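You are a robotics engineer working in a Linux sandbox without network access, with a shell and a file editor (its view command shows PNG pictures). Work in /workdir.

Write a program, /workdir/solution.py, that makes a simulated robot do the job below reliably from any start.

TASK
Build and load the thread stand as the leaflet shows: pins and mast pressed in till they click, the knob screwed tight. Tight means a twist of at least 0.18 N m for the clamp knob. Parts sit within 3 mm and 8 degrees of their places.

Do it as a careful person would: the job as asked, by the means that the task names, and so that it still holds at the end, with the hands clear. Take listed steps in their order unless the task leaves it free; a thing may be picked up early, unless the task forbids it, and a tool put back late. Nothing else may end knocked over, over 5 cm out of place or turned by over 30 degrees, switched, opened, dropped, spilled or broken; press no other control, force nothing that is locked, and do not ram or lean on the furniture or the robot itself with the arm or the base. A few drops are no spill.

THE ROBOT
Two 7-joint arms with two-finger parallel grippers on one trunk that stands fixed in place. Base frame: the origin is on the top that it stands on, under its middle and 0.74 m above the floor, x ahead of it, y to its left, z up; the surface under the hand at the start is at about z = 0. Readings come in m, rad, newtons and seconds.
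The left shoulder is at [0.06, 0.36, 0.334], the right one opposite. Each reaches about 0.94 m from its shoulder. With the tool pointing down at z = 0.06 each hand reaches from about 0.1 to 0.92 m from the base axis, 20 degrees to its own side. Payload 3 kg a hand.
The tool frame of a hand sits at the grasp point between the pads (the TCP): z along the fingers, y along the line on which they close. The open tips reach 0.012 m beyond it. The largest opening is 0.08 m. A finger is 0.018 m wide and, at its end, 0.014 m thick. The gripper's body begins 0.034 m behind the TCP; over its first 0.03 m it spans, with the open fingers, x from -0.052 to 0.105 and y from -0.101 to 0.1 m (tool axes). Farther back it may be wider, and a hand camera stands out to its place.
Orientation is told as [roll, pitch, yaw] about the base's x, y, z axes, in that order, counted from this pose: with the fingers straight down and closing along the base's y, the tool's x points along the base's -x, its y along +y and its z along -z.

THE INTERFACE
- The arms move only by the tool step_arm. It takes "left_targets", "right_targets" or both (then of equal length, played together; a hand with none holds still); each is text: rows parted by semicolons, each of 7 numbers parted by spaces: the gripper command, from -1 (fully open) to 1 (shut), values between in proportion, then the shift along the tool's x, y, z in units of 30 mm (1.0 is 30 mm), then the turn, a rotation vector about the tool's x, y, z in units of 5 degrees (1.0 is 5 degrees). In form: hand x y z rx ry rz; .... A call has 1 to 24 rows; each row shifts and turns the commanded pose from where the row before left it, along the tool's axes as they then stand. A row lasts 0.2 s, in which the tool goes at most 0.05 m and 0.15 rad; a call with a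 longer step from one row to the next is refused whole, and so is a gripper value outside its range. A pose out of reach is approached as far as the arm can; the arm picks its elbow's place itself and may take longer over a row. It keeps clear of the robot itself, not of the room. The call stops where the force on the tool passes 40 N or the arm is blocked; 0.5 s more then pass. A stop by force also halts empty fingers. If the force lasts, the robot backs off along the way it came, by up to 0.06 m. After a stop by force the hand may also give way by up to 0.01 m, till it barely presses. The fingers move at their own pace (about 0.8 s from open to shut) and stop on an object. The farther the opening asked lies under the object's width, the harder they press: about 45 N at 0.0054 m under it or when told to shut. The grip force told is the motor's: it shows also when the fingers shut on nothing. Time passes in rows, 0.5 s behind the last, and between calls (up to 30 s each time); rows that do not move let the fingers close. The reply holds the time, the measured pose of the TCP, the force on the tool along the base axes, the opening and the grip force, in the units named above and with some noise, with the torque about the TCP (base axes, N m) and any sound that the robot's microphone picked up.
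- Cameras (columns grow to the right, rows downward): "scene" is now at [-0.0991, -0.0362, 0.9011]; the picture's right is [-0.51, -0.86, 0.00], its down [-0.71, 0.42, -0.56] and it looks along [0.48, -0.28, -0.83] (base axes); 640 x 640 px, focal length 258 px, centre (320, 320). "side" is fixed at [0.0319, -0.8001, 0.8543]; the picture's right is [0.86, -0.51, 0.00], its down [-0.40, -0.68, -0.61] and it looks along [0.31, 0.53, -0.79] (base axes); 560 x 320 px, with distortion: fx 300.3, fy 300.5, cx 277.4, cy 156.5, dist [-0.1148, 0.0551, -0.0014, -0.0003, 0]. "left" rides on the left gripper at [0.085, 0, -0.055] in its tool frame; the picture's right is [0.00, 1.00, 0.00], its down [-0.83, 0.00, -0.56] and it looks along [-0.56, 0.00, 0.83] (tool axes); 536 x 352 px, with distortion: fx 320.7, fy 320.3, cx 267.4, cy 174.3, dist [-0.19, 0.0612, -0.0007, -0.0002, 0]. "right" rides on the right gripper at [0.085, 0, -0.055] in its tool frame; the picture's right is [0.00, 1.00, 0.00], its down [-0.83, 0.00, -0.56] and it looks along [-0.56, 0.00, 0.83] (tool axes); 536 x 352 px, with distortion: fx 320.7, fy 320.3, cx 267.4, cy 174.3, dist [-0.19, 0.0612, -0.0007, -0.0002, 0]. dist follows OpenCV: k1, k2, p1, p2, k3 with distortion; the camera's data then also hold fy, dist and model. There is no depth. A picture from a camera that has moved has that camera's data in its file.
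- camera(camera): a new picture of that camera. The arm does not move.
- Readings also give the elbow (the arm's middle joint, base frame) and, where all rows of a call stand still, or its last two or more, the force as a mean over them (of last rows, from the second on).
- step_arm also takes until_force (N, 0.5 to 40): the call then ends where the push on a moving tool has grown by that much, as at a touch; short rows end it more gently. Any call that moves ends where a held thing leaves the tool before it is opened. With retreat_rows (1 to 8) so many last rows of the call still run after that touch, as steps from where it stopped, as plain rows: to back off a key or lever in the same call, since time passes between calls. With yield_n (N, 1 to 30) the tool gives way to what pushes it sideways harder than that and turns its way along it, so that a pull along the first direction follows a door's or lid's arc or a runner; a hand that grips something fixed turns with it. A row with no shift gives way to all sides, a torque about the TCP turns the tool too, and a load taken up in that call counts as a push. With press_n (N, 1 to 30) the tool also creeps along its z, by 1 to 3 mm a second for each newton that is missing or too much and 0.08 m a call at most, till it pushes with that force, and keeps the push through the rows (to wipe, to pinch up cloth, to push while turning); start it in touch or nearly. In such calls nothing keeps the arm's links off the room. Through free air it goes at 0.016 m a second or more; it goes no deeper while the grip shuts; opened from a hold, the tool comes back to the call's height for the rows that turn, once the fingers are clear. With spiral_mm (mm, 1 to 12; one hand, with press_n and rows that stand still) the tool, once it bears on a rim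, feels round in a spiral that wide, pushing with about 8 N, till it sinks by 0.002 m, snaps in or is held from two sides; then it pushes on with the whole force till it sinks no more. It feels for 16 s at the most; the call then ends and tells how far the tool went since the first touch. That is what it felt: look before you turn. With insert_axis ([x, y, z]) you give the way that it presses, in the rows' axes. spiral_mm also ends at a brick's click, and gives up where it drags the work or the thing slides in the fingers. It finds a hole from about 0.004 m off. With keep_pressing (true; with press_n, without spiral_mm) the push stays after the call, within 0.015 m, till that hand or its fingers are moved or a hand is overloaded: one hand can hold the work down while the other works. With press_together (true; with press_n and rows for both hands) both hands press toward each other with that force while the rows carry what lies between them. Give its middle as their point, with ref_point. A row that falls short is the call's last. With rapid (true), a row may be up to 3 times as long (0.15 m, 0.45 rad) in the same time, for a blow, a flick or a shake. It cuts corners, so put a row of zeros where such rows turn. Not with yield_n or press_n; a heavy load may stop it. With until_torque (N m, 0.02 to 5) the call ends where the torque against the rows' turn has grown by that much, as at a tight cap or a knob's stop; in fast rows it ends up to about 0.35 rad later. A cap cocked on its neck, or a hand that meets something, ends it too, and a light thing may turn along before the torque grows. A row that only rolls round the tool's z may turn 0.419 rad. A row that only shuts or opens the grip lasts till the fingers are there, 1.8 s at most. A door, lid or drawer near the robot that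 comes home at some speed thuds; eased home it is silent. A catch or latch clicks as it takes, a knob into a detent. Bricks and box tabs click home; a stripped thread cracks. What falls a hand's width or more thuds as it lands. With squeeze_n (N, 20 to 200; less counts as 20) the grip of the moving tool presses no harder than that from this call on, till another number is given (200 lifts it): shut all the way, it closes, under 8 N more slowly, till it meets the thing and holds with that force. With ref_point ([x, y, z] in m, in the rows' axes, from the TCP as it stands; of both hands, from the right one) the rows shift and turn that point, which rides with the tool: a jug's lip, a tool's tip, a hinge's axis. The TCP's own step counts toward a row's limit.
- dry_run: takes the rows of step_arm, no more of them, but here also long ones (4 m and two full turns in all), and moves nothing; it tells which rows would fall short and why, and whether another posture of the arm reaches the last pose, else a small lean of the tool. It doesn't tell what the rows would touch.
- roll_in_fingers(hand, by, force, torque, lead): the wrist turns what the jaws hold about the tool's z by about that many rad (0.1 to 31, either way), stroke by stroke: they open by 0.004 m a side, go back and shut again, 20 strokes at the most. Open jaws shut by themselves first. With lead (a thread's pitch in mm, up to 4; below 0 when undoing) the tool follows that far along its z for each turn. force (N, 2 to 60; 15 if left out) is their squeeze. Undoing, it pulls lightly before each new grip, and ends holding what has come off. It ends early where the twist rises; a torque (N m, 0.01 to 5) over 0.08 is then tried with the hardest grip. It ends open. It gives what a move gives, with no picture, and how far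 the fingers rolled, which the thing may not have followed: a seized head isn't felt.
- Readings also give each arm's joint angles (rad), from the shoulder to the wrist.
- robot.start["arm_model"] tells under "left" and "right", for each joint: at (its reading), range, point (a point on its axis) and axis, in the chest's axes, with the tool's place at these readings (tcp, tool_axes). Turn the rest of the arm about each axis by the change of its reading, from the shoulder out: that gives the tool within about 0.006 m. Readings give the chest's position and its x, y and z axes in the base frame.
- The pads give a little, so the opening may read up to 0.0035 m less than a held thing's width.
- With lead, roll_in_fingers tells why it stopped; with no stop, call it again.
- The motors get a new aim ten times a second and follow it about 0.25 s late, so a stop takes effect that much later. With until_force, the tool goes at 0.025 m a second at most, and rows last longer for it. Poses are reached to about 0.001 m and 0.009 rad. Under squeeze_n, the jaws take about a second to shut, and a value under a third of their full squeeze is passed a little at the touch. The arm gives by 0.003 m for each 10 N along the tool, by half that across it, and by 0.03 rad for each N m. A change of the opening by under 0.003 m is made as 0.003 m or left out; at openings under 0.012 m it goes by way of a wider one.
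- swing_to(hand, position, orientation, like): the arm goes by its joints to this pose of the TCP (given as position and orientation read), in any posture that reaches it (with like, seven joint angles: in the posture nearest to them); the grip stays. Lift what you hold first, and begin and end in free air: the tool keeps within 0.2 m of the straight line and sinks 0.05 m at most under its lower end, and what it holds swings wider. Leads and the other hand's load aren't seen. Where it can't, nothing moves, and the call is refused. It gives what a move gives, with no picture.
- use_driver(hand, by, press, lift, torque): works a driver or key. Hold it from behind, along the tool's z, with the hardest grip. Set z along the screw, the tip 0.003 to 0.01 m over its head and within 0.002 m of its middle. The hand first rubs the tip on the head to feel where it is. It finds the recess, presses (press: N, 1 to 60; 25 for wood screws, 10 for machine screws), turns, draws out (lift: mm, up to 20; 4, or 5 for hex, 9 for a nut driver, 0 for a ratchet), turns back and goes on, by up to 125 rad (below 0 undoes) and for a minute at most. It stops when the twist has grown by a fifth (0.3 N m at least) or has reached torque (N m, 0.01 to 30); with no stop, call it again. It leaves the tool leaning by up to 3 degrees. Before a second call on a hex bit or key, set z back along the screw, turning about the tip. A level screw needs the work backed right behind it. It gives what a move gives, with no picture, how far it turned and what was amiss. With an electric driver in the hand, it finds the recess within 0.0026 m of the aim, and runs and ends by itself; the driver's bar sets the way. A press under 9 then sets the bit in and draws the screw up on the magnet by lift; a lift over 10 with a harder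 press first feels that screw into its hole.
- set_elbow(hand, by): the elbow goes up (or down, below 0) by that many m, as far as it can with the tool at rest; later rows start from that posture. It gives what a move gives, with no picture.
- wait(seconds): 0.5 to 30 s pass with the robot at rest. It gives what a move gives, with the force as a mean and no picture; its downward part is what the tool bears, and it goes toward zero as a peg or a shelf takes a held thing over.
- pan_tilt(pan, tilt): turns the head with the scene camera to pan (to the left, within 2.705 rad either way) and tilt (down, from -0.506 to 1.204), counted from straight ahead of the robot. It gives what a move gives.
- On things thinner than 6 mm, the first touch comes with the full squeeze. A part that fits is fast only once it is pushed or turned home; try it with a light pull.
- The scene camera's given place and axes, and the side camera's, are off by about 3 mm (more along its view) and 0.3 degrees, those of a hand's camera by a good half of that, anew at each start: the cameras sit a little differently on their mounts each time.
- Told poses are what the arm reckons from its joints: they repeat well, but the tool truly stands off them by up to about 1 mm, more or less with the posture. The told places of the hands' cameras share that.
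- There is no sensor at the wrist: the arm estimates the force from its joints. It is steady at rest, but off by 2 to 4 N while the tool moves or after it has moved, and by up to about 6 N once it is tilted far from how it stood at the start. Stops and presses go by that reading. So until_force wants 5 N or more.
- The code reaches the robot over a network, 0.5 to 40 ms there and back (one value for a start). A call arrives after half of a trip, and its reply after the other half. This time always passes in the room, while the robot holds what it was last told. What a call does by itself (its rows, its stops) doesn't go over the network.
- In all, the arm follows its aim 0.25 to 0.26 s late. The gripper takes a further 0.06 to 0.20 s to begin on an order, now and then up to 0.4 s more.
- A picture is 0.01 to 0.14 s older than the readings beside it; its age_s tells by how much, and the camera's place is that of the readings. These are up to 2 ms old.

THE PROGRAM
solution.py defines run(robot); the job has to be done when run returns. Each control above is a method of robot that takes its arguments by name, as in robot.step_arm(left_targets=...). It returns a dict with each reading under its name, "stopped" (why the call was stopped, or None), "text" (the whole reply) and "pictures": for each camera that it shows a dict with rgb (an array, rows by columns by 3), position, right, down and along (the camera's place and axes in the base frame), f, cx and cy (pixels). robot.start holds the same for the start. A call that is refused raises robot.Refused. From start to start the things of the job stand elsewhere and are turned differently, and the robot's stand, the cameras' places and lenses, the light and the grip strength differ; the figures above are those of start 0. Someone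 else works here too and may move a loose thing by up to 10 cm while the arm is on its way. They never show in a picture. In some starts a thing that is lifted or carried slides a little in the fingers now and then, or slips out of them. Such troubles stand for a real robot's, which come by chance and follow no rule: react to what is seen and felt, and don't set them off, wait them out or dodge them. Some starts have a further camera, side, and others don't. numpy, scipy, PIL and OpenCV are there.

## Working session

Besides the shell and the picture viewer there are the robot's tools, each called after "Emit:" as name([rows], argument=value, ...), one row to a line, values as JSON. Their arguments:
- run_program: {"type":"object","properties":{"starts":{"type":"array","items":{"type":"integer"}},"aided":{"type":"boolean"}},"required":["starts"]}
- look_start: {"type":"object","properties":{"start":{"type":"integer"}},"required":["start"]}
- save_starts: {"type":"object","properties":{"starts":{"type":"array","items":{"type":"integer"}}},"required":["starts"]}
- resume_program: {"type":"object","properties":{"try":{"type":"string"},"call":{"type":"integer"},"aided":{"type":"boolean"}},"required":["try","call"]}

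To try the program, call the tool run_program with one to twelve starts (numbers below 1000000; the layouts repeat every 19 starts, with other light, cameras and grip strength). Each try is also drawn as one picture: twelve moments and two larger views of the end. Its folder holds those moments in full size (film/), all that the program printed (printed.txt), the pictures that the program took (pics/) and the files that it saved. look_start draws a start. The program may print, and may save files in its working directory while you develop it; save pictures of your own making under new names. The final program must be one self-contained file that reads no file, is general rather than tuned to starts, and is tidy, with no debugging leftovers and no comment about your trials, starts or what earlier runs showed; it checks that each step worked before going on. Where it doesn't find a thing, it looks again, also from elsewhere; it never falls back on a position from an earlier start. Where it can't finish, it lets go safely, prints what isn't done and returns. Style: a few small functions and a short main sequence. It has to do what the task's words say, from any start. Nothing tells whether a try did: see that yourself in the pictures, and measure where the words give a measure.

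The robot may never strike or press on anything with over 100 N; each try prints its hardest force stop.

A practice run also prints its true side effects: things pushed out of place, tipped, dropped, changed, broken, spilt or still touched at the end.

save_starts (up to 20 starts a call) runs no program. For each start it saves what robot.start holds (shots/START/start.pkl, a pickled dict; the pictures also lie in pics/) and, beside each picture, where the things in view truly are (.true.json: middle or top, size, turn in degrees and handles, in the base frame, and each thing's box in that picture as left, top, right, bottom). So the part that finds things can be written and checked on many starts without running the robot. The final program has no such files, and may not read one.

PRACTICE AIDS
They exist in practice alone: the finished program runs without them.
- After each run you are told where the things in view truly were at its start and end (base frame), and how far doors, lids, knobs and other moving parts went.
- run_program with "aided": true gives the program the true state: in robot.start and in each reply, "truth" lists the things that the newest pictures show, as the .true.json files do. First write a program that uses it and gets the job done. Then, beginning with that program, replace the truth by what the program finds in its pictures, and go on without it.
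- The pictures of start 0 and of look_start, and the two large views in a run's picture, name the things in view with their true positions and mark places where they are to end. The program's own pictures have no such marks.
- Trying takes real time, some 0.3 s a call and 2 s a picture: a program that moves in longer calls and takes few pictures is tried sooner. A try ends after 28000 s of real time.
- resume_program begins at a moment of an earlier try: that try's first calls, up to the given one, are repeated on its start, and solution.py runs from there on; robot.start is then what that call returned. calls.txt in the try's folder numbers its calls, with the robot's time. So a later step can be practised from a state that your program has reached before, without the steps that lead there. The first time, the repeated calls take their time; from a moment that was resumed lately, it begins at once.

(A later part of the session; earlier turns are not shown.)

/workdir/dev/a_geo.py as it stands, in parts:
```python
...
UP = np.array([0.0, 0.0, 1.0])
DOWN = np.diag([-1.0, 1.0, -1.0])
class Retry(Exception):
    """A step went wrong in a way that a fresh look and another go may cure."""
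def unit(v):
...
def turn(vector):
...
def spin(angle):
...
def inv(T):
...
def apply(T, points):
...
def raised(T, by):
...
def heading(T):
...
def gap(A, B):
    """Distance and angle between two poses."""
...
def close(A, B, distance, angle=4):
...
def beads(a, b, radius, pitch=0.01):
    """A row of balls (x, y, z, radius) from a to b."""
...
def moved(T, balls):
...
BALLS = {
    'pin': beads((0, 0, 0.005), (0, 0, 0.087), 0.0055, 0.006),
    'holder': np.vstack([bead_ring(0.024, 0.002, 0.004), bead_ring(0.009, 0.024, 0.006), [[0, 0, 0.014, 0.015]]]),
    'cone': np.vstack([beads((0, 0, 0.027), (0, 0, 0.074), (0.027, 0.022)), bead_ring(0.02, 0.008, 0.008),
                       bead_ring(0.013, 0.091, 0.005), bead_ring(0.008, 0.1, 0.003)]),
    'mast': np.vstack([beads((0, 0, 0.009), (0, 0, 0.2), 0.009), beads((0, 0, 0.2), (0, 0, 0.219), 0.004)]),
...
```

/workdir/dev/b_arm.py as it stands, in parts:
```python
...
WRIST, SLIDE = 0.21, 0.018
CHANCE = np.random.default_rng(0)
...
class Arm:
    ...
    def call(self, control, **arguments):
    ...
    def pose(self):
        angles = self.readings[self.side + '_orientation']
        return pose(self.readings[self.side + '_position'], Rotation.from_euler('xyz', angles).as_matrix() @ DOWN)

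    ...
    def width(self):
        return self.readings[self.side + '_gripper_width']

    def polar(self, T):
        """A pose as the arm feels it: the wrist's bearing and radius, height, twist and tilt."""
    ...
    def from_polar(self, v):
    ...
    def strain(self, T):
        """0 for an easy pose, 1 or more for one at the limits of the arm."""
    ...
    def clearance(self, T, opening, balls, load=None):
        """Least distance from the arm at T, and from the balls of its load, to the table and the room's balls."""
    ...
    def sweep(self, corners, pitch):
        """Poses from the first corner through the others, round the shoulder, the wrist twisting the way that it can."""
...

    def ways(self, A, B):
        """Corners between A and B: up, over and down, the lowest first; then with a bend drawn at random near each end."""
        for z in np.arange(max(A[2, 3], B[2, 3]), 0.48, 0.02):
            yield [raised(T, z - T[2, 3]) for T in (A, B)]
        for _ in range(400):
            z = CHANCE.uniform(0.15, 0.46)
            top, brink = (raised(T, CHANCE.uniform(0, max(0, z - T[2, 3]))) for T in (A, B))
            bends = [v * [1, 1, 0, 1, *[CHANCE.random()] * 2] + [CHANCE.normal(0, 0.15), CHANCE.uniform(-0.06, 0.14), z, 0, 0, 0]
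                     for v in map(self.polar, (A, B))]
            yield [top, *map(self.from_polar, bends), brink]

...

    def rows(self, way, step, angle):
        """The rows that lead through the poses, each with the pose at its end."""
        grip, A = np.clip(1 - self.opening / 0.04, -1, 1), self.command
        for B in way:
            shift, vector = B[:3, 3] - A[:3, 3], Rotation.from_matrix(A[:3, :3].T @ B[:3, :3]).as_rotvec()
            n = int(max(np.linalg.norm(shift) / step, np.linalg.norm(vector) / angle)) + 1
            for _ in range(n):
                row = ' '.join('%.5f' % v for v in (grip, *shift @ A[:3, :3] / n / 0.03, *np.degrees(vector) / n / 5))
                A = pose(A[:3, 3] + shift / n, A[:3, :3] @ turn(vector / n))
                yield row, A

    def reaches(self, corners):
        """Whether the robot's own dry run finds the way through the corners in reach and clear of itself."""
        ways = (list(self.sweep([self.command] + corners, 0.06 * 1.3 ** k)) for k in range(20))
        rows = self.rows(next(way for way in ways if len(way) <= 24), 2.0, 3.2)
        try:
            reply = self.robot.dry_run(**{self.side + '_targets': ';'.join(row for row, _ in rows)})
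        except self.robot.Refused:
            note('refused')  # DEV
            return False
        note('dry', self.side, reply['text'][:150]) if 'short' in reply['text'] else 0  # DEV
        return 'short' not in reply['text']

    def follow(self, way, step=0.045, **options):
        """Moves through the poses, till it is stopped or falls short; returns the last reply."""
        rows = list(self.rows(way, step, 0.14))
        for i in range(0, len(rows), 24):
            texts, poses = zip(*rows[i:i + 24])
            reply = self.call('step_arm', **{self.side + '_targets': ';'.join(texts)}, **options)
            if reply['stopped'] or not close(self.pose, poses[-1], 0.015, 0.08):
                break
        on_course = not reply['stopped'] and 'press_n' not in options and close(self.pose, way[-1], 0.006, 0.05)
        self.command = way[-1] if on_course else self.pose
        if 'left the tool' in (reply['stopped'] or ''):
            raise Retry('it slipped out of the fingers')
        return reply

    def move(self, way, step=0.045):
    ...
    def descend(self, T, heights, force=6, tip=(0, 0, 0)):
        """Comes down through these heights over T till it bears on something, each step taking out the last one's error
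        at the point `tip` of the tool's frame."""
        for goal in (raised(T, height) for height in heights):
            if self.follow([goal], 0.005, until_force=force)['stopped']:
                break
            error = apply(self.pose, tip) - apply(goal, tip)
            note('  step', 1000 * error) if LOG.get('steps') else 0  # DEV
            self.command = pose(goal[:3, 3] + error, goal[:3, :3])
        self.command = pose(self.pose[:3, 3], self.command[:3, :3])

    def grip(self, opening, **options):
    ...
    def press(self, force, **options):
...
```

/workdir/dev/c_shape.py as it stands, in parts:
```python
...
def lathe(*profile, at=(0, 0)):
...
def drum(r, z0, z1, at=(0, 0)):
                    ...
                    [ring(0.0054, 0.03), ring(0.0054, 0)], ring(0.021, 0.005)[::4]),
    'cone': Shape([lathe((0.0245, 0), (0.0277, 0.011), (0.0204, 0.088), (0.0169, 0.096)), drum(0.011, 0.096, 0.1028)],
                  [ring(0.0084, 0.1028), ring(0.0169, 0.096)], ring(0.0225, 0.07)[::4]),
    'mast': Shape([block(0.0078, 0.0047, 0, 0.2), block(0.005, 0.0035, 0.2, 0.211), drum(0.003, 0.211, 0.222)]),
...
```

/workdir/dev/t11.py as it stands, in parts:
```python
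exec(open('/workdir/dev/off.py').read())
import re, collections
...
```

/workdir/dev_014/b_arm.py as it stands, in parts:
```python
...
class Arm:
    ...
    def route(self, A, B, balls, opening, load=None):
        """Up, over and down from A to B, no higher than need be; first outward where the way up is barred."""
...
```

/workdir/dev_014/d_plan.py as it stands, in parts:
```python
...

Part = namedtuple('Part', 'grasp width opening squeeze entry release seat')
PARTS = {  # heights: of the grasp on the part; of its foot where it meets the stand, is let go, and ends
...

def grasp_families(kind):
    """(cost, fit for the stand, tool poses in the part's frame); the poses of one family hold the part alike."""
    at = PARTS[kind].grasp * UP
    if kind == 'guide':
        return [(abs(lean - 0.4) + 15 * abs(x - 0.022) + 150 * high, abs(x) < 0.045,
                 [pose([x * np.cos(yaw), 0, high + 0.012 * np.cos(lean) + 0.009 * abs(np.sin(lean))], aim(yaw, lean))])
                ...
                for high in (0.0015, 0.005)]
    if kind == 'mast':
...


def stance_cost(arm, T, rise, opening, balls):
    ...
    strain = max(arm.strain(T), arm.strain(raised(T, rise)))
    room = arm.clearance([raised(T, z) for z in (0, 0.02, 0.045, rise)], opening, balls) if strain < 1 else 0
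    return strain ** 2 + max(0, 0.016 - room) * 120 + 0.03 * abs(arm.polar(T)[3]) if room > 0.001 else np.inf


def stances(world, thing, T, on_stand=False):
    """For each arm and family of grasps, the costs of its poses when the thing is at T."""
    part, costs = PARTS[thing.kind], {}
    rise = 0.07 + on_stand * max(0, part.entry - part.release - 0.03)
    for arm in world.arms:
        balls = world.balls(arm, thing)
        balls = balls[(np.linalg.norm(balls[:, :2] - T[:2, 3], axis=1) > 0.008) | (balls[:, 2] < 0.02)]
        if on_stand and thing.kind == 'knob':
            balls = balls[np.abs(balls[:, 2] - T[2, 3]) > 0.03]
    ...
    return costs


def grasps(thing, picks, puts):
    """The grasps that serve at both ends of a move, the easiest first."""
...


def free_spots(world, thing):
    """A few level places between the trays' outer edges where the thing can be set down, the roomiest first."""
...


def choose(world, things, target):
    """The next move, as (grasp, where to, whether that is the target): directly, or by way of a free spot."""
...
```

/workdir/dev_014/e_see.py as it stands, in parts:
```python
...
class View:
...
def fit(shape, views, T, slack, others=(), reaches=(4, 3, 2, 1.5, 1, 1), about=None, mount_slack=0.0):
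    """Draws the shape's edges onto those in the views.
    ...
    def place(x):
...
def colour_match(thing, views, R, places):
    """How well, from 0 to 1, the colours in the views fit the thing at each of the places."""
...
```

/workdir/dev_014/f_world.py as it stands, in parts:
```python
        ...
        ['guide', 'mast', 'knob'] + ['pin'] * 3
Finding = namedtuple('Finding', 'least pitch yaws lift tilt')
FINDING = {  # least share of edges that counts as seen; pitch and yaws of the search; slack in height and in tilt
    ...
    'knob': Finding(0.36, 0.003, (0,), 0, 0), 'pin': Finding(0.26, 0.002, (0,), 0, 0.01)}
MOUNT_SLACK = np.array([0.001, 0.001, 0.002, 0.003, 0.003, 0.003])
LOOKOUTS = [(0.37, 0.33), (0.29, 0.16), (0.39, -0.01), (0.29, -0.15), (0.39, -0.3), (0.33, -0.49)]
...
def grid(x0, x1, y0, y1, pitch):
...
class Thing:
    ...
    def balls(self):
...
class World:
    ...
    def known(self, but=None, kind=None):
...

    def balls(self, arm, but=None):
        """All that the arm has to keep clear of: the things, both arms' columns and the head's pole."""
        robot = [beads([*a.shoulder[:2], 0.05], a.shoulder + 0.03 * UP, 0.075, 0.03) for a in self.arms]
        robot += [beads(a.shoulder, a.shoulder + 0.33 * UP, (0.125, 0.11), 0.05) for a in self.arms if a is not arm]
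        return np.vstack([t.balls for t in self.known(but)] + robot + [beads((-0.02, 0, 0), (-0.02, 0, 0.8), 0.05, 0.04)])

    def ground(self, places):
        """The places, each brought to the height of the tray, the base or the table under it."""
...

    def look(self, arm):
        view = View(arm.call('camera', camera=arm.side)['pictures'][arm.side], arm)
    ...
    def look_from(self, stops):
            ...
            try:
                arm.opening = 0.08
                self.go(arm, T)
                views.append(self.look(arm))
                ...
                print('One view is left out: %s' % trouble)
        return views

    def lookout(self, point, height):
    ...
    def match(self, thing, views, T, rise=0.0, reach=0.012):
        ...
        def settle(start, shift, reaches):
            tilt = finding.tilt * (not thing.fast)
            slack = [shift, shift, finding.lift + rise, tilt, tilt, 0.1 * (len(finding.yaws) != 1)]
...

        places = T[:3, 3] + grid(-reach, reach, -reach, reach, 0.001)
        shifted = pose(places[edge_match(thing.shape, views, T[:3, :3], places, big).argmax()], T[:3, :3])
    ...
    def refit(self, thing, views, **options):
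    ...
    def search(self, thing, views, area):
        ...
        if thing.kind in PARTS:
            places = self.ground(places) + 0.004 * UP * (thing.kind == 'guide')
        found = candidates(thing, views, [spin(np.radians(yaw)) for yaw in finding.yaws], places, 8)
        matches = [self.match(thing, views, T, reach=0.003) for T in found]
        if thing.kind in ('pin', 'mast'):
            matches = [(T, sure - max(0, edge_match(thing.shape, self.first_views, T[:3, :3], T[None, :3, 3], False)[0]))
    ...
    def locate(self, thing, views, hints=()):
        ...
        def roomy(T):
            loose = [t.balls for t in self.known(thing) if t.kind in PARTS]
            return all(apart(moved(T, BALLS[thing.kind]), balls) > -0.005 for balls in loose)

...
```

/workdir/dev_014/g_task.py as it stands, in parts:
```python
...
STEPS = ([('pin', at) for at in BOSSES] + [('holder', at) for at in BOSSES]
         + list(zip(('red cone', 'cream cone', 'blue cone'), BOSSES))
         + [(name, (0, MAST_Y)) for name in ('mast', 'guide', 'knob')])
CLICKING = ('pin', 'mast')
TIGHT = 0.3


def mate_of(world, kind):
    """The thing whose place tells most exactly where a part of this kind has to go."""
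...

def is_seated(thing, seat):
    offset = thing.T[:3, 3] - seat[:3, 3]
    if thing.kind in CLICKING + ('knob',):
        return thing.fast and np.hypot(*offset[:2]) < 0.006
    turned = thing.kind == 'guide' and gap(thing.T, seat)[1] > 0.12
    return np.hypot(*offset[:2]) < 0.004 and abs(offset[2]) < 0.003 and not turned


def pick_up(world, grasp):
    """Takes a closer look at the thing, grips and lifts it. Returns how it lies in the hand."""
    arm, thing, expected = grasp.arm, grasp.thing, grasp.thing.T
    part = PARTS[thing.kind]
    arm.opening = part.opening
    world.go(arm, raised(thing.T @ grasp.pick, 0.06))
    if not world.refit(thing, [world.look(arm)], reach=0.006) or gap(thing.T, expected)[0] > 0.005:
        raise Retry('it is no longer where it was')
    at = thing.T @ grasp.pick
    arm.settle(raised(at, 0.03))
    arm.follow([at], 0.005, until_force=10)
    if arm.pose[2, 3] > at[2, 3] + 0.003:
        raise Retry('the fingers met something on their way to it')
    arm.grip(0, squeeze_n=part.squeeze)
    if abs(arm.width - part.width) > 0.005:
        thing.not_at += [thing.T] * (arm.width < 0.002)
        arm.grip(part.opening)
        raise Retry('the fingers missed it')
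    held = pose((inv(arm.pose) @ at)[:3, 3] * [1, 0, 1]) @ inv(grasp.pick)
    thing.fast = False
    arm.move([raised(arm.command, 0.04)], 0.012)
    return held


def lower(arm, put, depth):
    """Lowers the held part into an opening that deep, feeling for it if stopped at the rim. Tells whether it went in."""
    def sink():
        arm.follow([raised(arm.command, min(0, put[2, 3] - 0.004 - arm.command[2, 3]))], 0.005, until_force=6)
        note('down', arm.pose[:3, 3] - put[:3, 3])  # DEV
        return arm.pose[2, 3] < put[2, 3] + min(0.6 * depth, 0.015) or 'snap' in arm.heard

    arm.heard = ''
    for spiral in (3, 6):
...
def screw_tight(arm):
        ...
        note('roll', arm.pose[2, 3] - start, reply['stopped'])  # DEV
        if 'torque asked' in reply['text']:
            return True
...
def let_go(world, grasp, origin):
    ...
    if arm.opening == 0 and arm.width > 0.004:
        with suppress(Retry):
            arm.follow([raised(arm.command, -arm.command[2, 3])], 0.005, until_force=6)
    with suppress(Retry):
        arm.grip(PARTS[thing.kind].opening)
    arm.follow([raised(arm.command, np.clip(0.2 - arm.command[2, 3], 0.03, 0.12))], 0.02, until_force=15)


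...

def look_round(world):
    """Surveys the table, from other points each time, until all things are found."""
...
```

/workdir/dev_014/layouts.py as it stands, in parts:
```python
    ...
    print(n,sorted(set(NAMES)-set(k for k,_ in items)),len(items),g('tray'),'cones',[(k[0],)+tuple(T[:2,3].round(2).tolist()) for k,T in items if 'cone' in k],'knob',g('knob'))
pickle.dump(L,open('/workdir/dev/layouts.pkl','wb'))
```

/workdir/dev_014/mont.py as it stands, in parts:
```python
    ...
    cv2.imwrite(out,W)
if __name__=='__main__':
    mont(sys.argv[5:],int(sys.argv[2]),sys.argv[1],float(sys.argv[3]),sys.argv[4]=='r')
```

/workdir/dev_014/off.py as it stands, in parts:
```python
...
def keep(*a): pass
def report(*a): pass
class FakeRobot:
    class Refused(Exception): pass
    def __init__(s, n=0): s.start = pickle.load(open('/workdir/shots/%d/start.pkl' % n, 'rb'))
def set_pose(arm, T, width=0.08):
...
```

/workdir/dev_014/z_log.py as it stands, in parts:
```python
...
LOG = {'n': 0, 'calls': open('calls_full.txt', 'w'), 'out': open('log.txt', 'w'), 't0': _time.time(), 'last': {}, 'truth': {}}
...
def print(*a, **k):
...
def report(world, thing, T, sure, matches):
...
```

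```bash
cd /workdir; python3 - <<'E'
s=open('dev/c_shape.py').read()
s=s.replace("drum(0.011, 0.096, 0.1028)]","lathe((0.0117, 0.096), (0.011, 0.1028))]")
s=s.replace("(0.0169, 0.096)), lathe((0.0117, 0.096), (0.011, 0.1028))],\n                  [ring","(0.0169, 0.096)),\n                   lathe((0.0117, 0.096), (0.011, 0.1028))], [ring")
open('dev/c_shape.py','w').write(s)

s=open('dev/b_arm.py').read()
a=s.index("    def ways("); b=s.index("    def rows(")
s=s[:a]+'''    def winding(self, A, B):
        """Corners between A and B, drawn at random: up, out and higher, over, in and down."""
        z = CHANCE.uniform(0.15, 0.46)
        top, brink = (raised(T, CHANCE.uniform(0, max(0, z - T[2, 3]))) for T in (A, B))
        bends = [v * [1, 1, 0, 1, *[CHANCE.random()] * 2] + [CHANCE.normal(0, 0.15), CHANCE.uniform(-0.06, 0.14), z, 0, 0, 0]
                 for v in map(self.polar, (A, B))]
        return [top, *map(self.from_polar, bends), brink]

    def ways(self, A, B, balls, opening, load=None):
        """Corners of ways from A to B that are free even if the load should slide down: the lowest plain one, then others."""
        def clear(corners, margin):
            return all(self.strain(T) < limit and self.clearance(T, opening, balls, load) > margin for T in self.sweep(corners, 0.03))

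        def free(way):
            return (clear(way[-1:] * 2, 0.018) and clear(way[:1] + way, 0.018)
                    and clear([A, way[0]], start) and clear([way[-1], B], end))

        load = None if load is None else np.vstack([load, load - [*SLIDE * A[2, :3], 0]])
        start, end = (min(0.006, self.clearance(T, opening, balls, load) - 0.003) for T in (A, B))
        limit = max(1, self.strain(A), self.strain(B)) + 0.05
        plain = ([raised(T, z - T[2, 3]) for T in (A, B)] for z in np.arange(max(A[2, 3], B[2, 3]), 0.48, 0.02))
        yield from islice(filter(free, plain), 1)
        yield from filter(free, (self.winding(A, B) for _ in range(300)))

'''+s[b:]
a=s.index("        on_course = not reply"); b=s.index("        if 'left the tool'")
s=s[:a]+'''        self.command = poses[-1]
        if 'measured one' in reply['text'] or not close(self.pose, self.command, 1, 0.03):
            self.command = self.pose
        elif reply['stopped'] or 'press_n' in options or not close(self.pose, self.command, 0.005):
            self.command = pose(self.pose[:3, 3], self.command[:3, :3])
'''+s[b:]
s=s.replace("note('  step', 1000 * error) if LOG.get('steps') else 0  # DEV","steps_log(error)  # DEV")
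open('dev/b_arm.py','w').write(s)

s=open('dev/f_world.py').read()
a=s.index("Finding = namedtuple"); b=s.index("MOUNT_SLACK =")
s=s[:a]+'''Finding = namedtuple('Finding', 'least pitch yaws slack', defaults=[(0, 0, 0, 0)])
FINDING = {  # least share of edges that counts as seen; pitch and yaws of the search; slack in height, tilts and yaw
    'base': Finding(0.3, 0.006, range(0, 360, 4), (0, 0, 0, 0.1)), 'rack': Finding(0.28, 0, (), (0, 0, 0, 0.1)),
    'tray': Finding(0.38, 0.006, range(0, 180, 4), (0, 0, 0, 0.1)),
    'leaflet': Finding(0.4, 0.006, range(-45, 46, 3), (0, 0, 0, 0.1)),
    'guide': Finding(0.45, 0.005, range(0, 360, 4), (0.01, 0.15, 0.15, 0.1)),
    'mast': Finding(0.26, 0.003, range(0, 180, 20), (0, 0.015, 0.015, 0.01)),
    'pin': Finding(0.24, 0.002, (0,), (0, 0.01, 0.01, 0)), 'knob': Finding(0.3, 0.003, (0,)),
    'cone': Finding(0.3, 0.003, (0,)), 'holder': Finding(0.25, 0.003, (0,))}
'''+s[b:]
a=s.index("    def balls(self, arm, but"); b=s.index("    def ground(")
s=s[:a]+'''    def balls(self, arm, but=None):
        """All that the arm has to keep clear of: the things, both arms' columns, the other's upper arm and the head's pole."""
        robot = [beads([*a.shoulder[:2], 0.03], a.shoulder, (0.085, 0.065), 0.03) for a in self.arms]
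        robot += [beads(a.shoulder, a.shoulder + [-0.05, 0, 0.32], (0.105, 0.07), 0.04) for a in self.arms if a is not arm]
        return np.vstack([t.balls for t in self.known(but)] + robot + [beads((-0.03, 0, 0), (-0.03, 0, 0.8), 0.03, 0.04)])

'''+s[b:]
a=s.index("    def go("); b=s.index("    def look(self")
s=s[:a]+'''    def route(self, arm, before, after, opening, held=None, load=None):
        """Joins two lists of corners by a free way, so that the whole passes the dry run; None if there is none."""
        ways = arm.ways((before or [arm.command])[-1], after[0], self.balls(arm, held), opening, load)
        return next(filter(arm.reaches, (before + way + after for way in islice(ways, 6))), None)

    def travel(self, arm, T, held=None, load=None):
        corners = self.route(arm, [], [T], max(arm.opening, arm.width), held, load)
        if corners is None:
            raise Retry('the %s arm finds no free way' % arm.side)
        arm.move(list(arm.sweep([arm.command] + corners, 0.06)))

    def park(self, but=None):
        for arm in self.arms:
            rest = arm.from_polar([arm.sign * 1.3, 0.48, 0.36, arm.sign * np.pi / 4, 0, 0])
            if arm is not but and not close(arm.pose, rest, 0.03):
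                self.travel(arm, rest)

    def go(self, arm, T, held=None, load=None):
        self.park(but=arm)
        self.travel(arm, T, held, load)

'''+s[b:]
old=s[s.index("            try:\n                arm.opening = 0.08"):s.index("        return views\n")]
s=s.replace(old,'''            with suppress(Retry):
                arm.opening = 0.08
                self.go(arm, T)
                views.append(self.look(arm))
        note('views', len(views))  # DEV
''')
old=s[s.index("            tilt = finding.tilt"):s.index("        places = T[:3, 3] + grid(-reach")]
s=s.replace(old,'''            slack = np.r_[shift, shift, np.multiply(finding.slack, not thing.fast) + [rise, 0, 0, 0]]
            T, share, _ = fit(thing.shape, views, start, slack, others, reaches)
            colour = colour_match(thing, views, T[:3, :3], T[None, :3, 3])[0] if thing.kind in PARTS else 1
            return T, share * min(1, 2 * colour) * (T[2] @ start[2] > 0.97)

''')
s=s.replace('''            places = self.ground(places) + 0.004 * UP * (thing.kind == 'guide')
''','''            places = self.ground(places) + 0.004 * UP * (thing.kind == 'guide')
            for leaflet in self.known(kind='leaflet'):
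                places = places[(np.abs(apply(inv(leaflet.T), places)[:, :2] - [0.11, 0]) > [0.11, 0.21]).any(1)]
''')
s=s.replace("if t.kind in PARTS]\n            return all(apart","if t.kind in (*PARTS, 'leaflet')]\n            return all(apart")
s=s.replace("* (T[2] @ start[2] > 0.97)","* (T[2, :3] @ start[2, :3] > 0.97)")
open('dev/f_world.py','w').write(s)

s=open('dev/d_plan.py').read()
a=s.index("Part = namedtuple"); b=s.index("def grasp_families")
s=s[:a]+'''Part = namedtuple('Part', 'grasp width opening squeeze entry inside release seat')
PARTS = {  # heights: of the grasp on the part; of its foot where it meets the stand, is surely in, is let go, and ends
    'pin': Part(0.076, 0.010, 0.032, 200, 0.024, 0.020, 0.012, 0.012),
    'holder': Part(0.022, 0.029, 0.046, 200, 0.104, 0.086, 0.056, 0.024),
    'cone': Part(0.074, 0.044, 0.072, 20, 0.104, 0.052, 0.029, 0.029),
    'mast': Part(0.192, 0.013, 0.040, 200, 0.038, 0.033, 0.012, 0.012),
    'guide': Part(0.0, 0.022, 0.040, 200, 0.234, 0.218, 0.212, 0.212),
    'knob': Part(0.016, 0.029, 0.050, 200, 0.234, 0.2324, 0.230, 0.224)}
ROUND = np.arange(24) * np.pi / 12
ABOVE, LIFT, HOVER, DETOUR = 0.06, 0.05, 0.035, 3
Grasp = namedtuple('Grasp', 'cost arm thing family pick put where final')


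@lru_cache
'''+s[b:]
s=s.replace("room = arm.clearance([raised(T, z) for z in (0, 0.02, 0.045, rise)], opening, balls) if strain < 1 else 0",
            "room = min(arm.clearance(raised(T, z), opening, balls) for z in (0, 0.02, 0.045, rise)) if strain < 1 else 0")
s=s.replace("rise = 0.07 + on_stand * max(0, part.entry - part.release - 0.03)","rise = max(ABOVE, on_stand * (part.entry - part.release + HOVER))")
a=s.index("def grasps("); b=s.index("def free_spots")
s=s[:a]+'''def grasps(thing, picks, puts, where, final):
    """The grasps that serve at both ends of a move."""
    options = []
    for (arm, i), costs in puts.items():
        cost, _, family = grasp_families(thing.kind)[i]
        options += [Grasp(cost + picks[arm, i][a] + costs[b], arm, thing, i, family[a], family[b], where, final)
                    for a in np.argsort(picks[arm, i])[:6] for b in np.argsort(costs)[:6]]
    return [g for g in options if np.isfinite(g.cost)]


def burden(grasp):
    """The cost of a grasp, raised by its likeness to those that have failed with this thing."""
    return grasp.cost + sum(0.1 + 0.15 * (failed.family == grasp.family) + 0.2 * (failed.pick is grasp.pick)
                            + 0.2 * (failed.put is grasp.put) for failed in grasp.thing.failed if failed.arm is grasp.arm)


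'''+s[b:]
a=s.index("def choose(")
s=s[:a]+'''def detours(world, thing, picks, puts, target):
    """Moves to free spots from which the thing can go on to the target, with both legs counted in their cost."""
    for spot in free_spots(world, thing):
        there = stances(world, thing, spot)
        onward = min(map(burden, grasps(thing, there, puts, target, True)), default=np.inf)
        for grasp in grasps(thing, picks, there, spot, False) if np.isfinite(onward) else ():
            yield grasp._replace(cost=DETOUR + grasp.cost + onward)


def choose(world, things, target):
    """The easiest feasible move of one of these like things to the target, or to a free spot on the way there."""
    puts = stances(world, things[0], target, True)
    picks = [stances(world, thing, thing.T) for thing in things]
    options, widened = [g for thing, at in zip(things, picks) for g in grasps(thing, at, puts, target, True)], False
    for _ in range(30):
        if not widened and min(map(burden, options), default=np.inf) > DETOUR:
            options, widened = options + list(detours(world, things[0], picks[0], puts, target)), True
        options.sort(key=burden)
        if options and feasible(world, options[0]):
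            plan_log(options[0])  # DEV
            return options[0]
        for grasp in options[:1]:
            grasp.thing.failed.append(options.pop(0))
    raise Retry('there is no way to carry it')


def hover(grasp):
    """Where the hand stops over the place; a guide is held aside there, so that the camera sees the mast past it."""
    part = PARTS[grasp.thing.kind]
    T = raised(grasp.where @ grasp.put, HOVER + (part.entry - part.release if grasp.final else 0.02))
    if grasp.final and grasp.thing.kind == 'guide':
        T[:2, 3] = grasp.where[:2, 3] - 0.03 * unit(T[:2, 0]) - 0.035 * grasp.where[:2, 1]
    return T


def feasible(world, grasp):
    """Whether there are free ways to the thing and on with it, all within the arm's reach."""
    arm, thing = grasp.arm, grasp.thing
    part, pick, put = PARTS[thing.kind], thing.T @ grasp.pick, grasp.where @ grasp.put
    world.park(but=arm)
    there = world.route(arm, [], [raised(pick, ABOVE), pick, raised(pick, LIFT)], part.opening)
    return there and world.route(arm, there, [hover(grasp), put, raised(put, ABOVE)], part.width,
                                 thing, moved(inv(grasp.pick), BALLS[thing.kind]))
'''
open('dev/d_plan.py','w').write(s)

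s=open('dev/g_task.py').read()
a=s.index("def is_seated("); b=s.index("def look_round(")
s=s[:a]+'''def is_seated(thing, seat):
    if thing.kind in CLICKING + ('knob',):
        return thing.fast and close(thing.T, seat, 0.006)
    offset = thing.T[:3, 3] - seat[:3, 3]
    return np.hypot(*offset[:2]) < 0.004 and abs(offset[2]) < 0.006 and (thing.kind != 'guide' or gap(thing.T, seat)[1] < 0.12)


def click_in(arm):
    for force in (15, 20, 25, 30):
        arm.press(force)
        if 'snap' in arm.heard:
            arm.press(15)
            return True
    return False


def screw_tight(arm):
    for _ in range(7):
        reply = arm.call('roll_in_fingers', hand=arm.side, by=12, lead=1.0, torque=TIGHT)
        arm.command = arm.pose
        note('roll', arm.pose[2, 3], reply['stopped'])  # DEV
        if 'torque asked' in reply['text']:
            return True
    return False


class Carry:
    """One move of a part, from where it stands to the stand or to a free spot."""

    def __init__(self, world, grasp):
        self.world, self.grasp, self.arm, self.thing = world, grasp, grasp.arm, grasp.thing
        self.kind, self.part = self.thing.kind, PARTS[self.thing.kind]
        self.origin, self.held, self.turned = self.thing.T, inv(grasp.pick), grasp.put @ inv(grasp.pick)

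    def seen(self, thing, **options):
        return self.world.refit(thing, [self.world.look(self.arm)], **options)

    def go(self, T):
        self.world.go(self.arm, T, self.thing, moved(self.held, BALLS[self.kind]))

    def pick_up(self):
        """Takes a closer look at the part, grips and lifts it, and notes how it lies in the hand."""
        arm, thing, pick = self.arm, self.thing, self.grasp.pick
        arm.opening = self.part.opening
        self.world.go(arm, raised(thing.T @ pick, ABOVE))
        if not self.seen(thing, reach=0.006) or not close(thing.T, self.origin, 0.006):
            raise Retry('it is no longer where it was')
        self.origin, at = thing.T, thing.T @ pick
        if self.kind in CLICKING:
            at[:3, :3] = spin(heading(thing.T)) @ pick[:3, :3]
        arm.descend(at, (0.035, 0.02, 0.008, 0), force=10)
        if arm.pose[2, 3] > at[2, 3] + 0.003:
            raise Retry('the fingers met something on their way to it')
        arm.grip(0, squeeze_n=self.part.squeeze)
        if abs(arm.width - self.part.width) > 0.005:
            thing.not_at += [thing.T] * (arm.width < 0.002)
            arm.grip(self.part.opening)
            raise Retry('the fingers missed it')
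        off = inv(arm.pose) @ thing.T @ pick
        self.held, thing.fast = pose(off[:3, 3] * [1, 0, 1], turn([0, off[0, 2], 0])) @ inv(pick), False
        arm.move([raised(arm.command, LIFT)], 0.012)

    def sight(self):
        """With the part over its place, measures what is to take it. Returns how the part lies in the hand."""
        world, thing, view = self.world, self.thing, self.world.look(self.arm)
        thing.T = self.arm.pose @ self.held
        if self.kind in SWINGING:
            slack, reaches = SWINGING[self.kind]
            thing.T = fit(thing.shape, [view], thing.T, slack, reaches=reaches, about=self.arm.pose)[0]
            note('in hand', 1000 * (inv(self.arm.pose) @ thing.T - self.held)[:3, 3])  # DEV
        if not any(world.refit(mate, [view], reach=0.006) for mate in (mate_of(world, self.kind), world.base)):
            raise Retry('the stand is no longer where it was')
        return inv(self.arm.pose) @ thing.T

    def lower(self, where, held, spiral=4):
        """Lowers the part into an opening, feeling for it if stopped at the rim. Tells whether it went in."""
        arm, part, put = self.arm, self.part, where @ inv(held)
        depth, inside = part.entry - part.release, put[2, 3] + part.inside - part.release
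        arm.heard = ''
        arm.descend(put, [depth + height for height in (0.022, 0.014, 0.007, 0.002)] + [-0.004], tip=held[:3, 3])
        for _ in range(2):
            note('down', 1000 * (arm.pose @ held - where)[:3, 3])  # DEV
            if arm.pose[2, 3] < inside or 'snap' in arm.heard:
                return True
            if self.kind == 'mast' or 'sank' not in arm.press(8, spiral_mm=spiral)['text']:
                return False
            arm.descend(arm.command, [min(0, put[2, 3] - 0.004 - arm.command[2, 3])])
        return arm.pose[2, 3] < inside or depth < 0.02

    def insert(self, seat):
        """Fits the part to the stand; after a miss it looks afresh, and later aims a little aside."""
        arm, part = self.arm, self.part
        for attempt in range(8):
            held = self.sight()
            aside = pose(0.0012 * (attempt > 1) * spin(2.4 * attempt)[:, 0] + (part.release - part.seat) * UP)
            if self.lower(aside @ seat() @ self.turned, held, 3 + attempt):
                if self.kind not in CLICKING or click_in(arm):
                    return
            elif self.kind == 'mast':
                hanging = arm.pose @ self.held
                self.held = inv(arm.pose) @ raised(hanging, part.entry - hanging[2, 3])
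            top = hover(self.grasp)
            arm.move([raised(arm.command, max(0, top[2, 3] - arm.command[2, 3])), top], 0.012)
        raise Retry('it does not go in')

    def put_down(self, seat):
        """Takes the part to its place, lets go and sees that it is there."""
        arm, thing, where = self.arm, self.thing, self.grasp.where
        self.go(hover(self.grasp))
        if self.grasp.final:
            self.insert(seat)
            where, thing.fast = seat(), screw_tight(arm) if self.kind == 'knob' else self.kind in CLICKING
        else:
            arm.descend(where @ self.turned @ inv(self.held), (0.02, -0.004))
        thing.T = where @ self.turned
        arm.grip(self.part.opening)
        arm.move([raised(arm.command, ABOVE)], 0.02)
        if not self.seen(thing, rise=0.003 * (self.grasp.final and not thing.fast), reach=0.002):
            raise Retry('it is not where it was put')
        if self.grasp.final and not is_seated(thing, seat()):
            raise Retry('it does not sit right')

    def give_up(self):
        """Puts back what the hand still holds, or failing that sets it down where it is, and lifts the hand clear."""
        arm = self.arm
        self.thing.failed.append(self.grasp)
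        if arm.opening == 0 and arm.width > 0.004:
            with suppress(Retry):
                self.go(raised(self.origin @ self.grasp.pick, LIFT))
                self.thing.T = self.origin
                if self.kind in CLICKING:
                    self.lower(self.origin, self.held)
            with suppress(Retry):
                arm.descend(arm.command, [-arm.command[2, 3]])
        with suppress(Retry):
            arm.grip(self.part.opening)
            arm.follow([raised(arm.command, np.clip(0.2 - arm.command[2, 3], 0.03, 0.12))], 0.02, until_force=15)


def fit_part(world, name, at):
    """One step of the leaflet, tried until the part is seen to sit in its place."""
    seat, part = partial(seat_of, world, name.split()[-1], at), PARTS[name.split()[-1]]
    for attempt in range(12):
        spare, carry = [t for t in world.known() if t.name == name and not t.fitted], None
        spare = [t for t in spare if np.linalg.norm((t.T - seat())[:2, 3]) < 0.03][:1] or spare
        try:
            if not spare:
                raise Retry('none is in sight')
            if is_seated(spare[0], seat()):
                spare[0].fitted = True
                return True
            carry = Carry(world, choose(world, spare, raised(seat(), part.release - part.seat)))
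            carry.pick_up()
            carry.put_down(seat)
        except Retry as trouble:
            print('%s: %s' % (name, trouble))
            note('RETRY')  # DEV
            recover(world, carry, seat, attempt)
    return False


def recover(world, carry, seat, attempt):
    """Frees the hand and looks again, most closely where the part was last in the hand."""
    lost = {}
    if carry:
        near = [carry.arm.pose[:2, 3] + 0.05 * spin(a + attempt)[:2, 0] for a in (0, 2.1, 4.2)]
        lost = dict(lost=carry.thing, near=near, hints=[carry.origin, seat()])
        carry.give_up()
    with suppress(Retry):
        world.survey(0.02 * (-1) ** attempt, **lost)


'''+s[b:]
s=s.replace("TIGHT = 0.3\n","""SWINGING = {  # parts that may swing between the pads: slack of their pose in the hand, and how far off edges are sought
    'guide': ([0.003, 0.0005, 0.003, 0.01, 0.08, 0.01], (12, 8, 5, 3, 2, 1.5, 1, 1)),
    'mast': ([0.0005, 0.0005, 0, 0.01, 0.02, 0], (3, 3, 2, 2, 1.5, 1, 1))}
TIGHT = 0.3
""")
s=s.replace("""    for arm in world.arms:
        with suppress(Retry):
            world.park(arm)
""","""    for arm in world.arms:
        with suppress(Retry):
            world.park(but=arm)
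""")
open('dev/g_task.py','w').write(s)

s=open('dev/z_log.py').read()
s+='''STEP_ERR = []
def steps_log(error): STEP_ERR.append((1000 * error).round(1).tolist())
def plan_log(g): note('==', g.thing.name, g.arm.side, 'cost', g.cost, 'fails', len(g.thing.failed), 'direct' if g.final else 'VIA %s' % g.where[:3, 3], g.arm.polar(g.thing.T @ g.pick).round(2), g.arm.polar(g.where @ g.put).round(2))
_note = note
def note(*a):
    if a[0] == 'down' and STEP_ERR: a = a + ('steps', str(STEP_ERR[-4:]).replace(' ', '')); STEP_ERR.clear()
    _note(*a)
'''
open('dev/z_log.py','w').write(s)
s=open('dev/off.py').read()
s=s.replace("def report(*a): pass\n","def report(*a): pass\ndef steps_log(*a): pass\ndef plan_log(*a): pass\n")
open('dev/off.py','w').write(s)
E
sh dev/build.sh
cat > dev/t_sim.py <<'E'
"""offline planning simulation over the true layouts; perception mocked, kinematics ideal"""
exec(open('/workdir/dev/off.py').read())
LAY=pickle.load(open('/workdir/dev/layouts.pkl','rb'))
class Sim(FakeRobot):
    def __init__(s,n): super().__init__(n); s.dry=0; s.rows=0
    def dry_run(s,**k): s.dry+=1; return {'text':'ok'}
    def step_arm(s,**k):
        side='left' if 'left_targets' in k else 'right'; arm=s.w.arms[side=='right']; T=arm.pose
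        for r in k[side+'_targets'].split(';'):
            v=np.array(r.split(),float); T=T@pose(v[1:4]*.03,turn(np.radians(v[4:]*5))); s.rows+=1
        width=(1-v[0])*.04 if v[0]<1 else s.width
        return {side+'_position':T[:3,3],side+'_orientation':Rotation.from_matrix(T[:3,:3]@DOWN).as_euler('xyz'),side+'_gripper_width':width,'stopped':None,'text':'snap' if 'press_n' in k else ''}
    def roll_in_fingers(s,**k): return {'text':'torque asked','stopped':'x'}
def simulate(n,jitter=None):
    global plan_log, fit
    r=Sim(n%19); w=r.w=World(r); items=list(LAY[n%19]); out=[]
    if jitter is not None: items=jitter(items)
    for t in w.things:
        i=[k for k,_ in items].index(t.name); t.T=items.pop(i)[1]
    w.look=lambda arm: None; w.refit=lambda *a,**k: True; fit=lambda sh,v,T,*a,**k:(T,1,None)
    def survey(*a,**k): out.append('RETRY')
    w.survey=survey
    wind=[0]; ow=Arm.winding
    def plan_log(g):
        r.width=PARTS[g.thing.kind].width
        out.append('%s%s%s %.1f%s'%(g.thing.name[:2],g.arm.side[0].upper(),'' if g.final else '*VIA',g.cost,'/%d'%len(g.thing.failed) if g.thing.failed else ''))
    t0=time.time()
    for arm in w.arms: arm.follow([raised(arm.command, max(0, 0.36 - arm.command[2, 3]))])
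    ok=all(fit_part(w,*st) for st in STEPS); w.park()
    print(n,'OK' if ok else 'FAIL','%.0fs rows %d dry %d'%(time.time()-t0,r.rows,r.dry),' '.join(out),flush=True)
if __name__=='__main__':
    for n in sys.argv[1:]: simulate(int(n))
E
(python3 dev/t_sim.py 0 1 2 3 4 5 6 7 8 9 > v/sim_a.txt 2>&1 &) ; timeout 560 python3 dev/t_sim.py 10 11 12 13 14 15 16 17 18 > v/sim_b.txt 2>&1; cat v/sim_a.txt v/sim_b.txt
```

```text
1166 ../solution.py
0 OK 13s rows 1181 dry 52 piR 0.7 piR 0.7 piR 1.0 hoL 0.0 hoL 0.6 hoL 1.1 reL 0.0 crL 0.0 blL 0.5 maR 0.5 guR 1.7 knR 1.7
1 OK 15s rows 1353 dry 55 piL 0.0 piL 0.0 piL 0.5 hoR 0.4 hoR 0.5 hoL 0.8 reR 0.0 crL 0.0 blR 0.0 maR 0.0 guR 2.3 knR 1.3
2 OK 16s rows 1376 dry 55 piL 0.0 piL 0.0 piL 0.5 hoR 0.5 hoR 0.5 hoL 0.5 reR 0.0 crL 0.0 blR 0.0 maR 0.0 guR 0.7 knR 1.4
3 OK 15s rows 1104 dry 51 piL 0.4 piL 0.5 piL 0.7 hoL 0.0 hoL 0.4 hoL 0.5 reL 0.0 crL 0.0 blR 0.0 maR 0.3 guR 2.0 knR 1.8
4 OK 15s rows 1366 dry 54 piR 1.2 piR 0.6 piR 0.6 hoL 0.7 hoL 0.5 hoR 0.5 reL 0.0 crL 0.1 blR 0.0 maR 0.2 guR 1.3 knR 1.2
5 OK 20s rows 1466 dry 59 piL 0.0 piL 0.0 piL 0.4 hoR 0.0 hoR 0.5 hoR 0.5 reR 0.3 crL 0.0 blR 0.5 maL 0.0 guR*VIA 7.6 guR 0.5 knR 1.3
6 OK 16s rows 1410 dry 55 piL 0.0 piL 0.0 piL 0.5 hoL 0.5 hoR 0.6 hoL 0.6 reR 0.0 crL 0.0 blR 0.0 maR 0.1 guR 2.0 knR 1.2
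7 OK 16s rows 1259 dry 54 piR 0.2 piL 0.0 piL 0.4 hoR 0.0 hoR 0.6 hoR 0.8/2 reL 0.7 crL 0.0 blL 0.0 maL 0.0 guL 0.4 knR 1.3
10 OK 15s rows 1222 dry 53 piL 0.0 piL 0.0 piL 0.5 hoR 0.0 hoR 0.5 hoR 0.5 reR 0.0 crL 0.0 blR 0.3 maR 0.0 guR 2.0 knR 1.2
11 OK 16s rows 1250 dry 53 piL 0.1 piL 0.0 piL 0.4 hoR 0.0 hoR 0.5 hoR 0.5 reR 0.3 crL 0.0 blR 0.5 maR 0.0 guR 2.0 knR 1.2
12 OK 16s rows 1261 dry 53 piL 0.0 piL 0.0 piL 0.5 hoR 0.0 hoR 0.5 hoR 0.5 reR 0.0 crL 0.0 blR 0.0 maR 0.0 guR 2.0 knR 1.3
13 OK 17s rows 1370 dry 56 piR 0.3 piL 0.0 piL 0.4 hoR 0.3 hoR 0.5 hoL 1.5/2 reL 0.5 crL 0.0 blL 0.9 maR 0.0 guL 0.7 knR 1.2
14 OK 16s rows 1386 dry 55 piL 0.4 piL 0.5 piL 0.7 hoR 0.6 hoL 0.7 hoR 0.9 reL 0.0 crL 0.0 blR 0.0 maR 0.6 guR 1.2 knR 2.1
15 OK 18s rows 1261 dry 53 piL 0.0 piL 0.0 piL 0.4 hoL 0.5 hoR 0.5 hoR 0.6 reR 0.3 crL 0.0 blR 0.5 maR 0.0 guR 2.0 knR 1.3
16 OK 16s rows 1213 dry 53 piL 0.0 piL 0.0 piL 0.5 hoL 0.0 hoR 0.7 hoR 0.8 reR 0.0 crL 0.0 blR 0.0 maR 0.0 guR 0.4 knR 1.3
17 OK 18s rows 1367 dry 55 piL 0.0 piL 0.0 piL 0.4 hoL 0.4 hoR 0.5 hoR 1.9 reL 0.4 crL 0.0 blR 0.9 maR 0.0 guL 1.9 knR 1.3
18 OK 16s rows 1232 dry 53 piL 0.0 piL 0.0 piL 0.5 hoR 0.0 hoR 0.4 hoR 0.5 reR 0.0 crL 0.0 blR 0.0 maR 0.0 guR 2.0 knR 1.3
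```

```bash
cd /workdir
tail -2 v/sim_a.txt; (python3 dev/t_sur.py runs/014_start114 runs/014_start121 runs/014_start122 runs/014_start117 > v/sur_a.txt 2>&1 &) ; timeout 570 python3 dev/t_sur.py runs/014_start123 runs/014_start127 runs/014_start128 runs/014_start132 > v/sur_b.txt 2>&1; sleep 5; cat v/sur_a.txt v/sur_b.txt
```

```text
8 OK 22s rows 1387 dry 59 piL 0.0 piL 0.0 piL 0.4 hoL 0.0 hoR 0.5 hoR 2.2/3 reR 0.3 crL 0.0 blR 0.5 RETRY blR 0.6/1 maL 0.0 guR 1.4/2 knR 1.3
9 OK 24s rows 1661 dry 65 piR 0.4 piR 0.6 piR 0.8 hoL 0.4 hoL 0.5 hoL 0.7 reR 0.0 crL 0.0 blL 0.1 maR 0.7 guR*VIA 4.4 guL 0.4 knR*VIA 4.3 knL 0.0
start123 72s base 0.47/0.33 -2.5,3 | base 0.71 -0.2,0.6 | tray 0.55/0.54 0.4,1.1 | tray 0.48/0.46 -0.8,1.2 | leafle 0.70/0.18 1.7,-2.4 | rack 0.44/0.14 -1.5,1.5 | red co 0.62/0.11 -0.3,1.1 | blue c 0.59/0.09 -0.3,1 | cream  0.57/0.15 -0.4,1.2 | holder 0.69/0.69 -0.3,1 | holder 0.69/0.65 -0,1.1 | holder 0.65/0.15 -0.4,1 | guide 0.73/0.52 -1.1,0,-2.7 | mast 0.45 -0.7,0 | knob 0.51/0.25 -1.1,1.1 | pin 0.45/0.43 -1,0.6 | pin 0.43/0.42 -0.5,1.4 | pin 0.42 -1.1,0.7 [[1.0, 0.1, 1.7], [-1.9, 0.6, 2.1]]
start127 79s base 0.39/0.30 0.2,-1.7 | base 0.66 -0.2,-1.5 | tray 0.55/0.52 1.5,-0.8 | tray 0.52/0.47 1.7,-0.9 | leafle 0.71/0.22 2.3,-3.1 | rack 0.53/0.16 -0,-0.3 | red co 0.63/0.11 0.1,-1.6 | blue c 0.61/0.08 0.2,-1.5 | cream  0.57/0.17 0.1,-1.8 | holder 0.70/0.67 0,-2 | holder 0.67/0.66 -0.6,-1.5 | holder 0.66/0.14 0.2,-1.9 | guide 0.71/0.50 0.5,-1.3,0.3 | mast 0.44 -0.7,-0.6 | knob 0.58/0.30 0.7,-1.1 | pin 0.43/0.41 -0.6,-1.2 | pin 0.41/0.35 -0.4,-0.7 | pin 0.35 -0.3,-1.3 [[0.5, -0.9, 7.1], [-0.5, -1.1, 2.0]]
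start128 93s base 0.47/0.34 -0.7,0.7 | base 0.63 -0,0.3 | tray 0.60/0.55 1.5,-2.5 | tray 0.50/0.50 1.3,-0.1 | leafle 0.50/0.22 3.7,-7.5 | rack 0.52/0.16 0.8,-0.2 | red co 0.60/0.13 0.2,0.3 | blue c 0.56/0.11 -0,-0.3 | cream  0.53/0.18 0.1,0 | holder 0.68/0.63 1.3,-0.2 | holder 0.63/0.61 1.1,0.4 | holder 0.61/0.17 0.7,0.3 | guide 0.68/0.49 0.1,0.1,0.7 | mast 0.39 0.5,-0.7 | knob 0.63/0.28 0.7,-0.8 | pin 0.41/0.38 0.6,-0.2 | pin 0.38/0.34 0.6,-0 | pin 0.34 0.7,-0.4 [[-0.8, 1.0, -1.7], [-0.0, 0.3, -1.1]]
start132 77s base 0.58/0.36 -2.5,-0.3 | base 0.68 -1.4,-0.1 | tray 0.56/0.55 -0.5,1.5 | tray 0.55/0.55 -0,2 | leafle 0.64/0.56 1.3,3.1 | rack 0.42/0.15 -0.9,0.7 | red co 0.58/0.14 -0.6,0.5 | blue c 0.61/0.10 -0.8,0.7 | cream  0.56/0.26 -0.6,0.2 | holder 0.66/0.66 -1.2,0.5 | holder 0.66/0.65 -0.8,0.5 | holder 0.65/0.16 -0.9,0.5 | guide 0.70/0.54 -0.6,0.7,-0.5 | mast 0.44 -1.2,0.9 | knob 0.57/0.28 -1,1.1 | pin 0.40/0.39 -1.2,0.7 | pin 0.39/0.37 -1.2,0.5 | pin 0.37 -1.2,0.5 [[1.6, 2.2, -3.7], [-0.0, -0.3, 4.4]]
```

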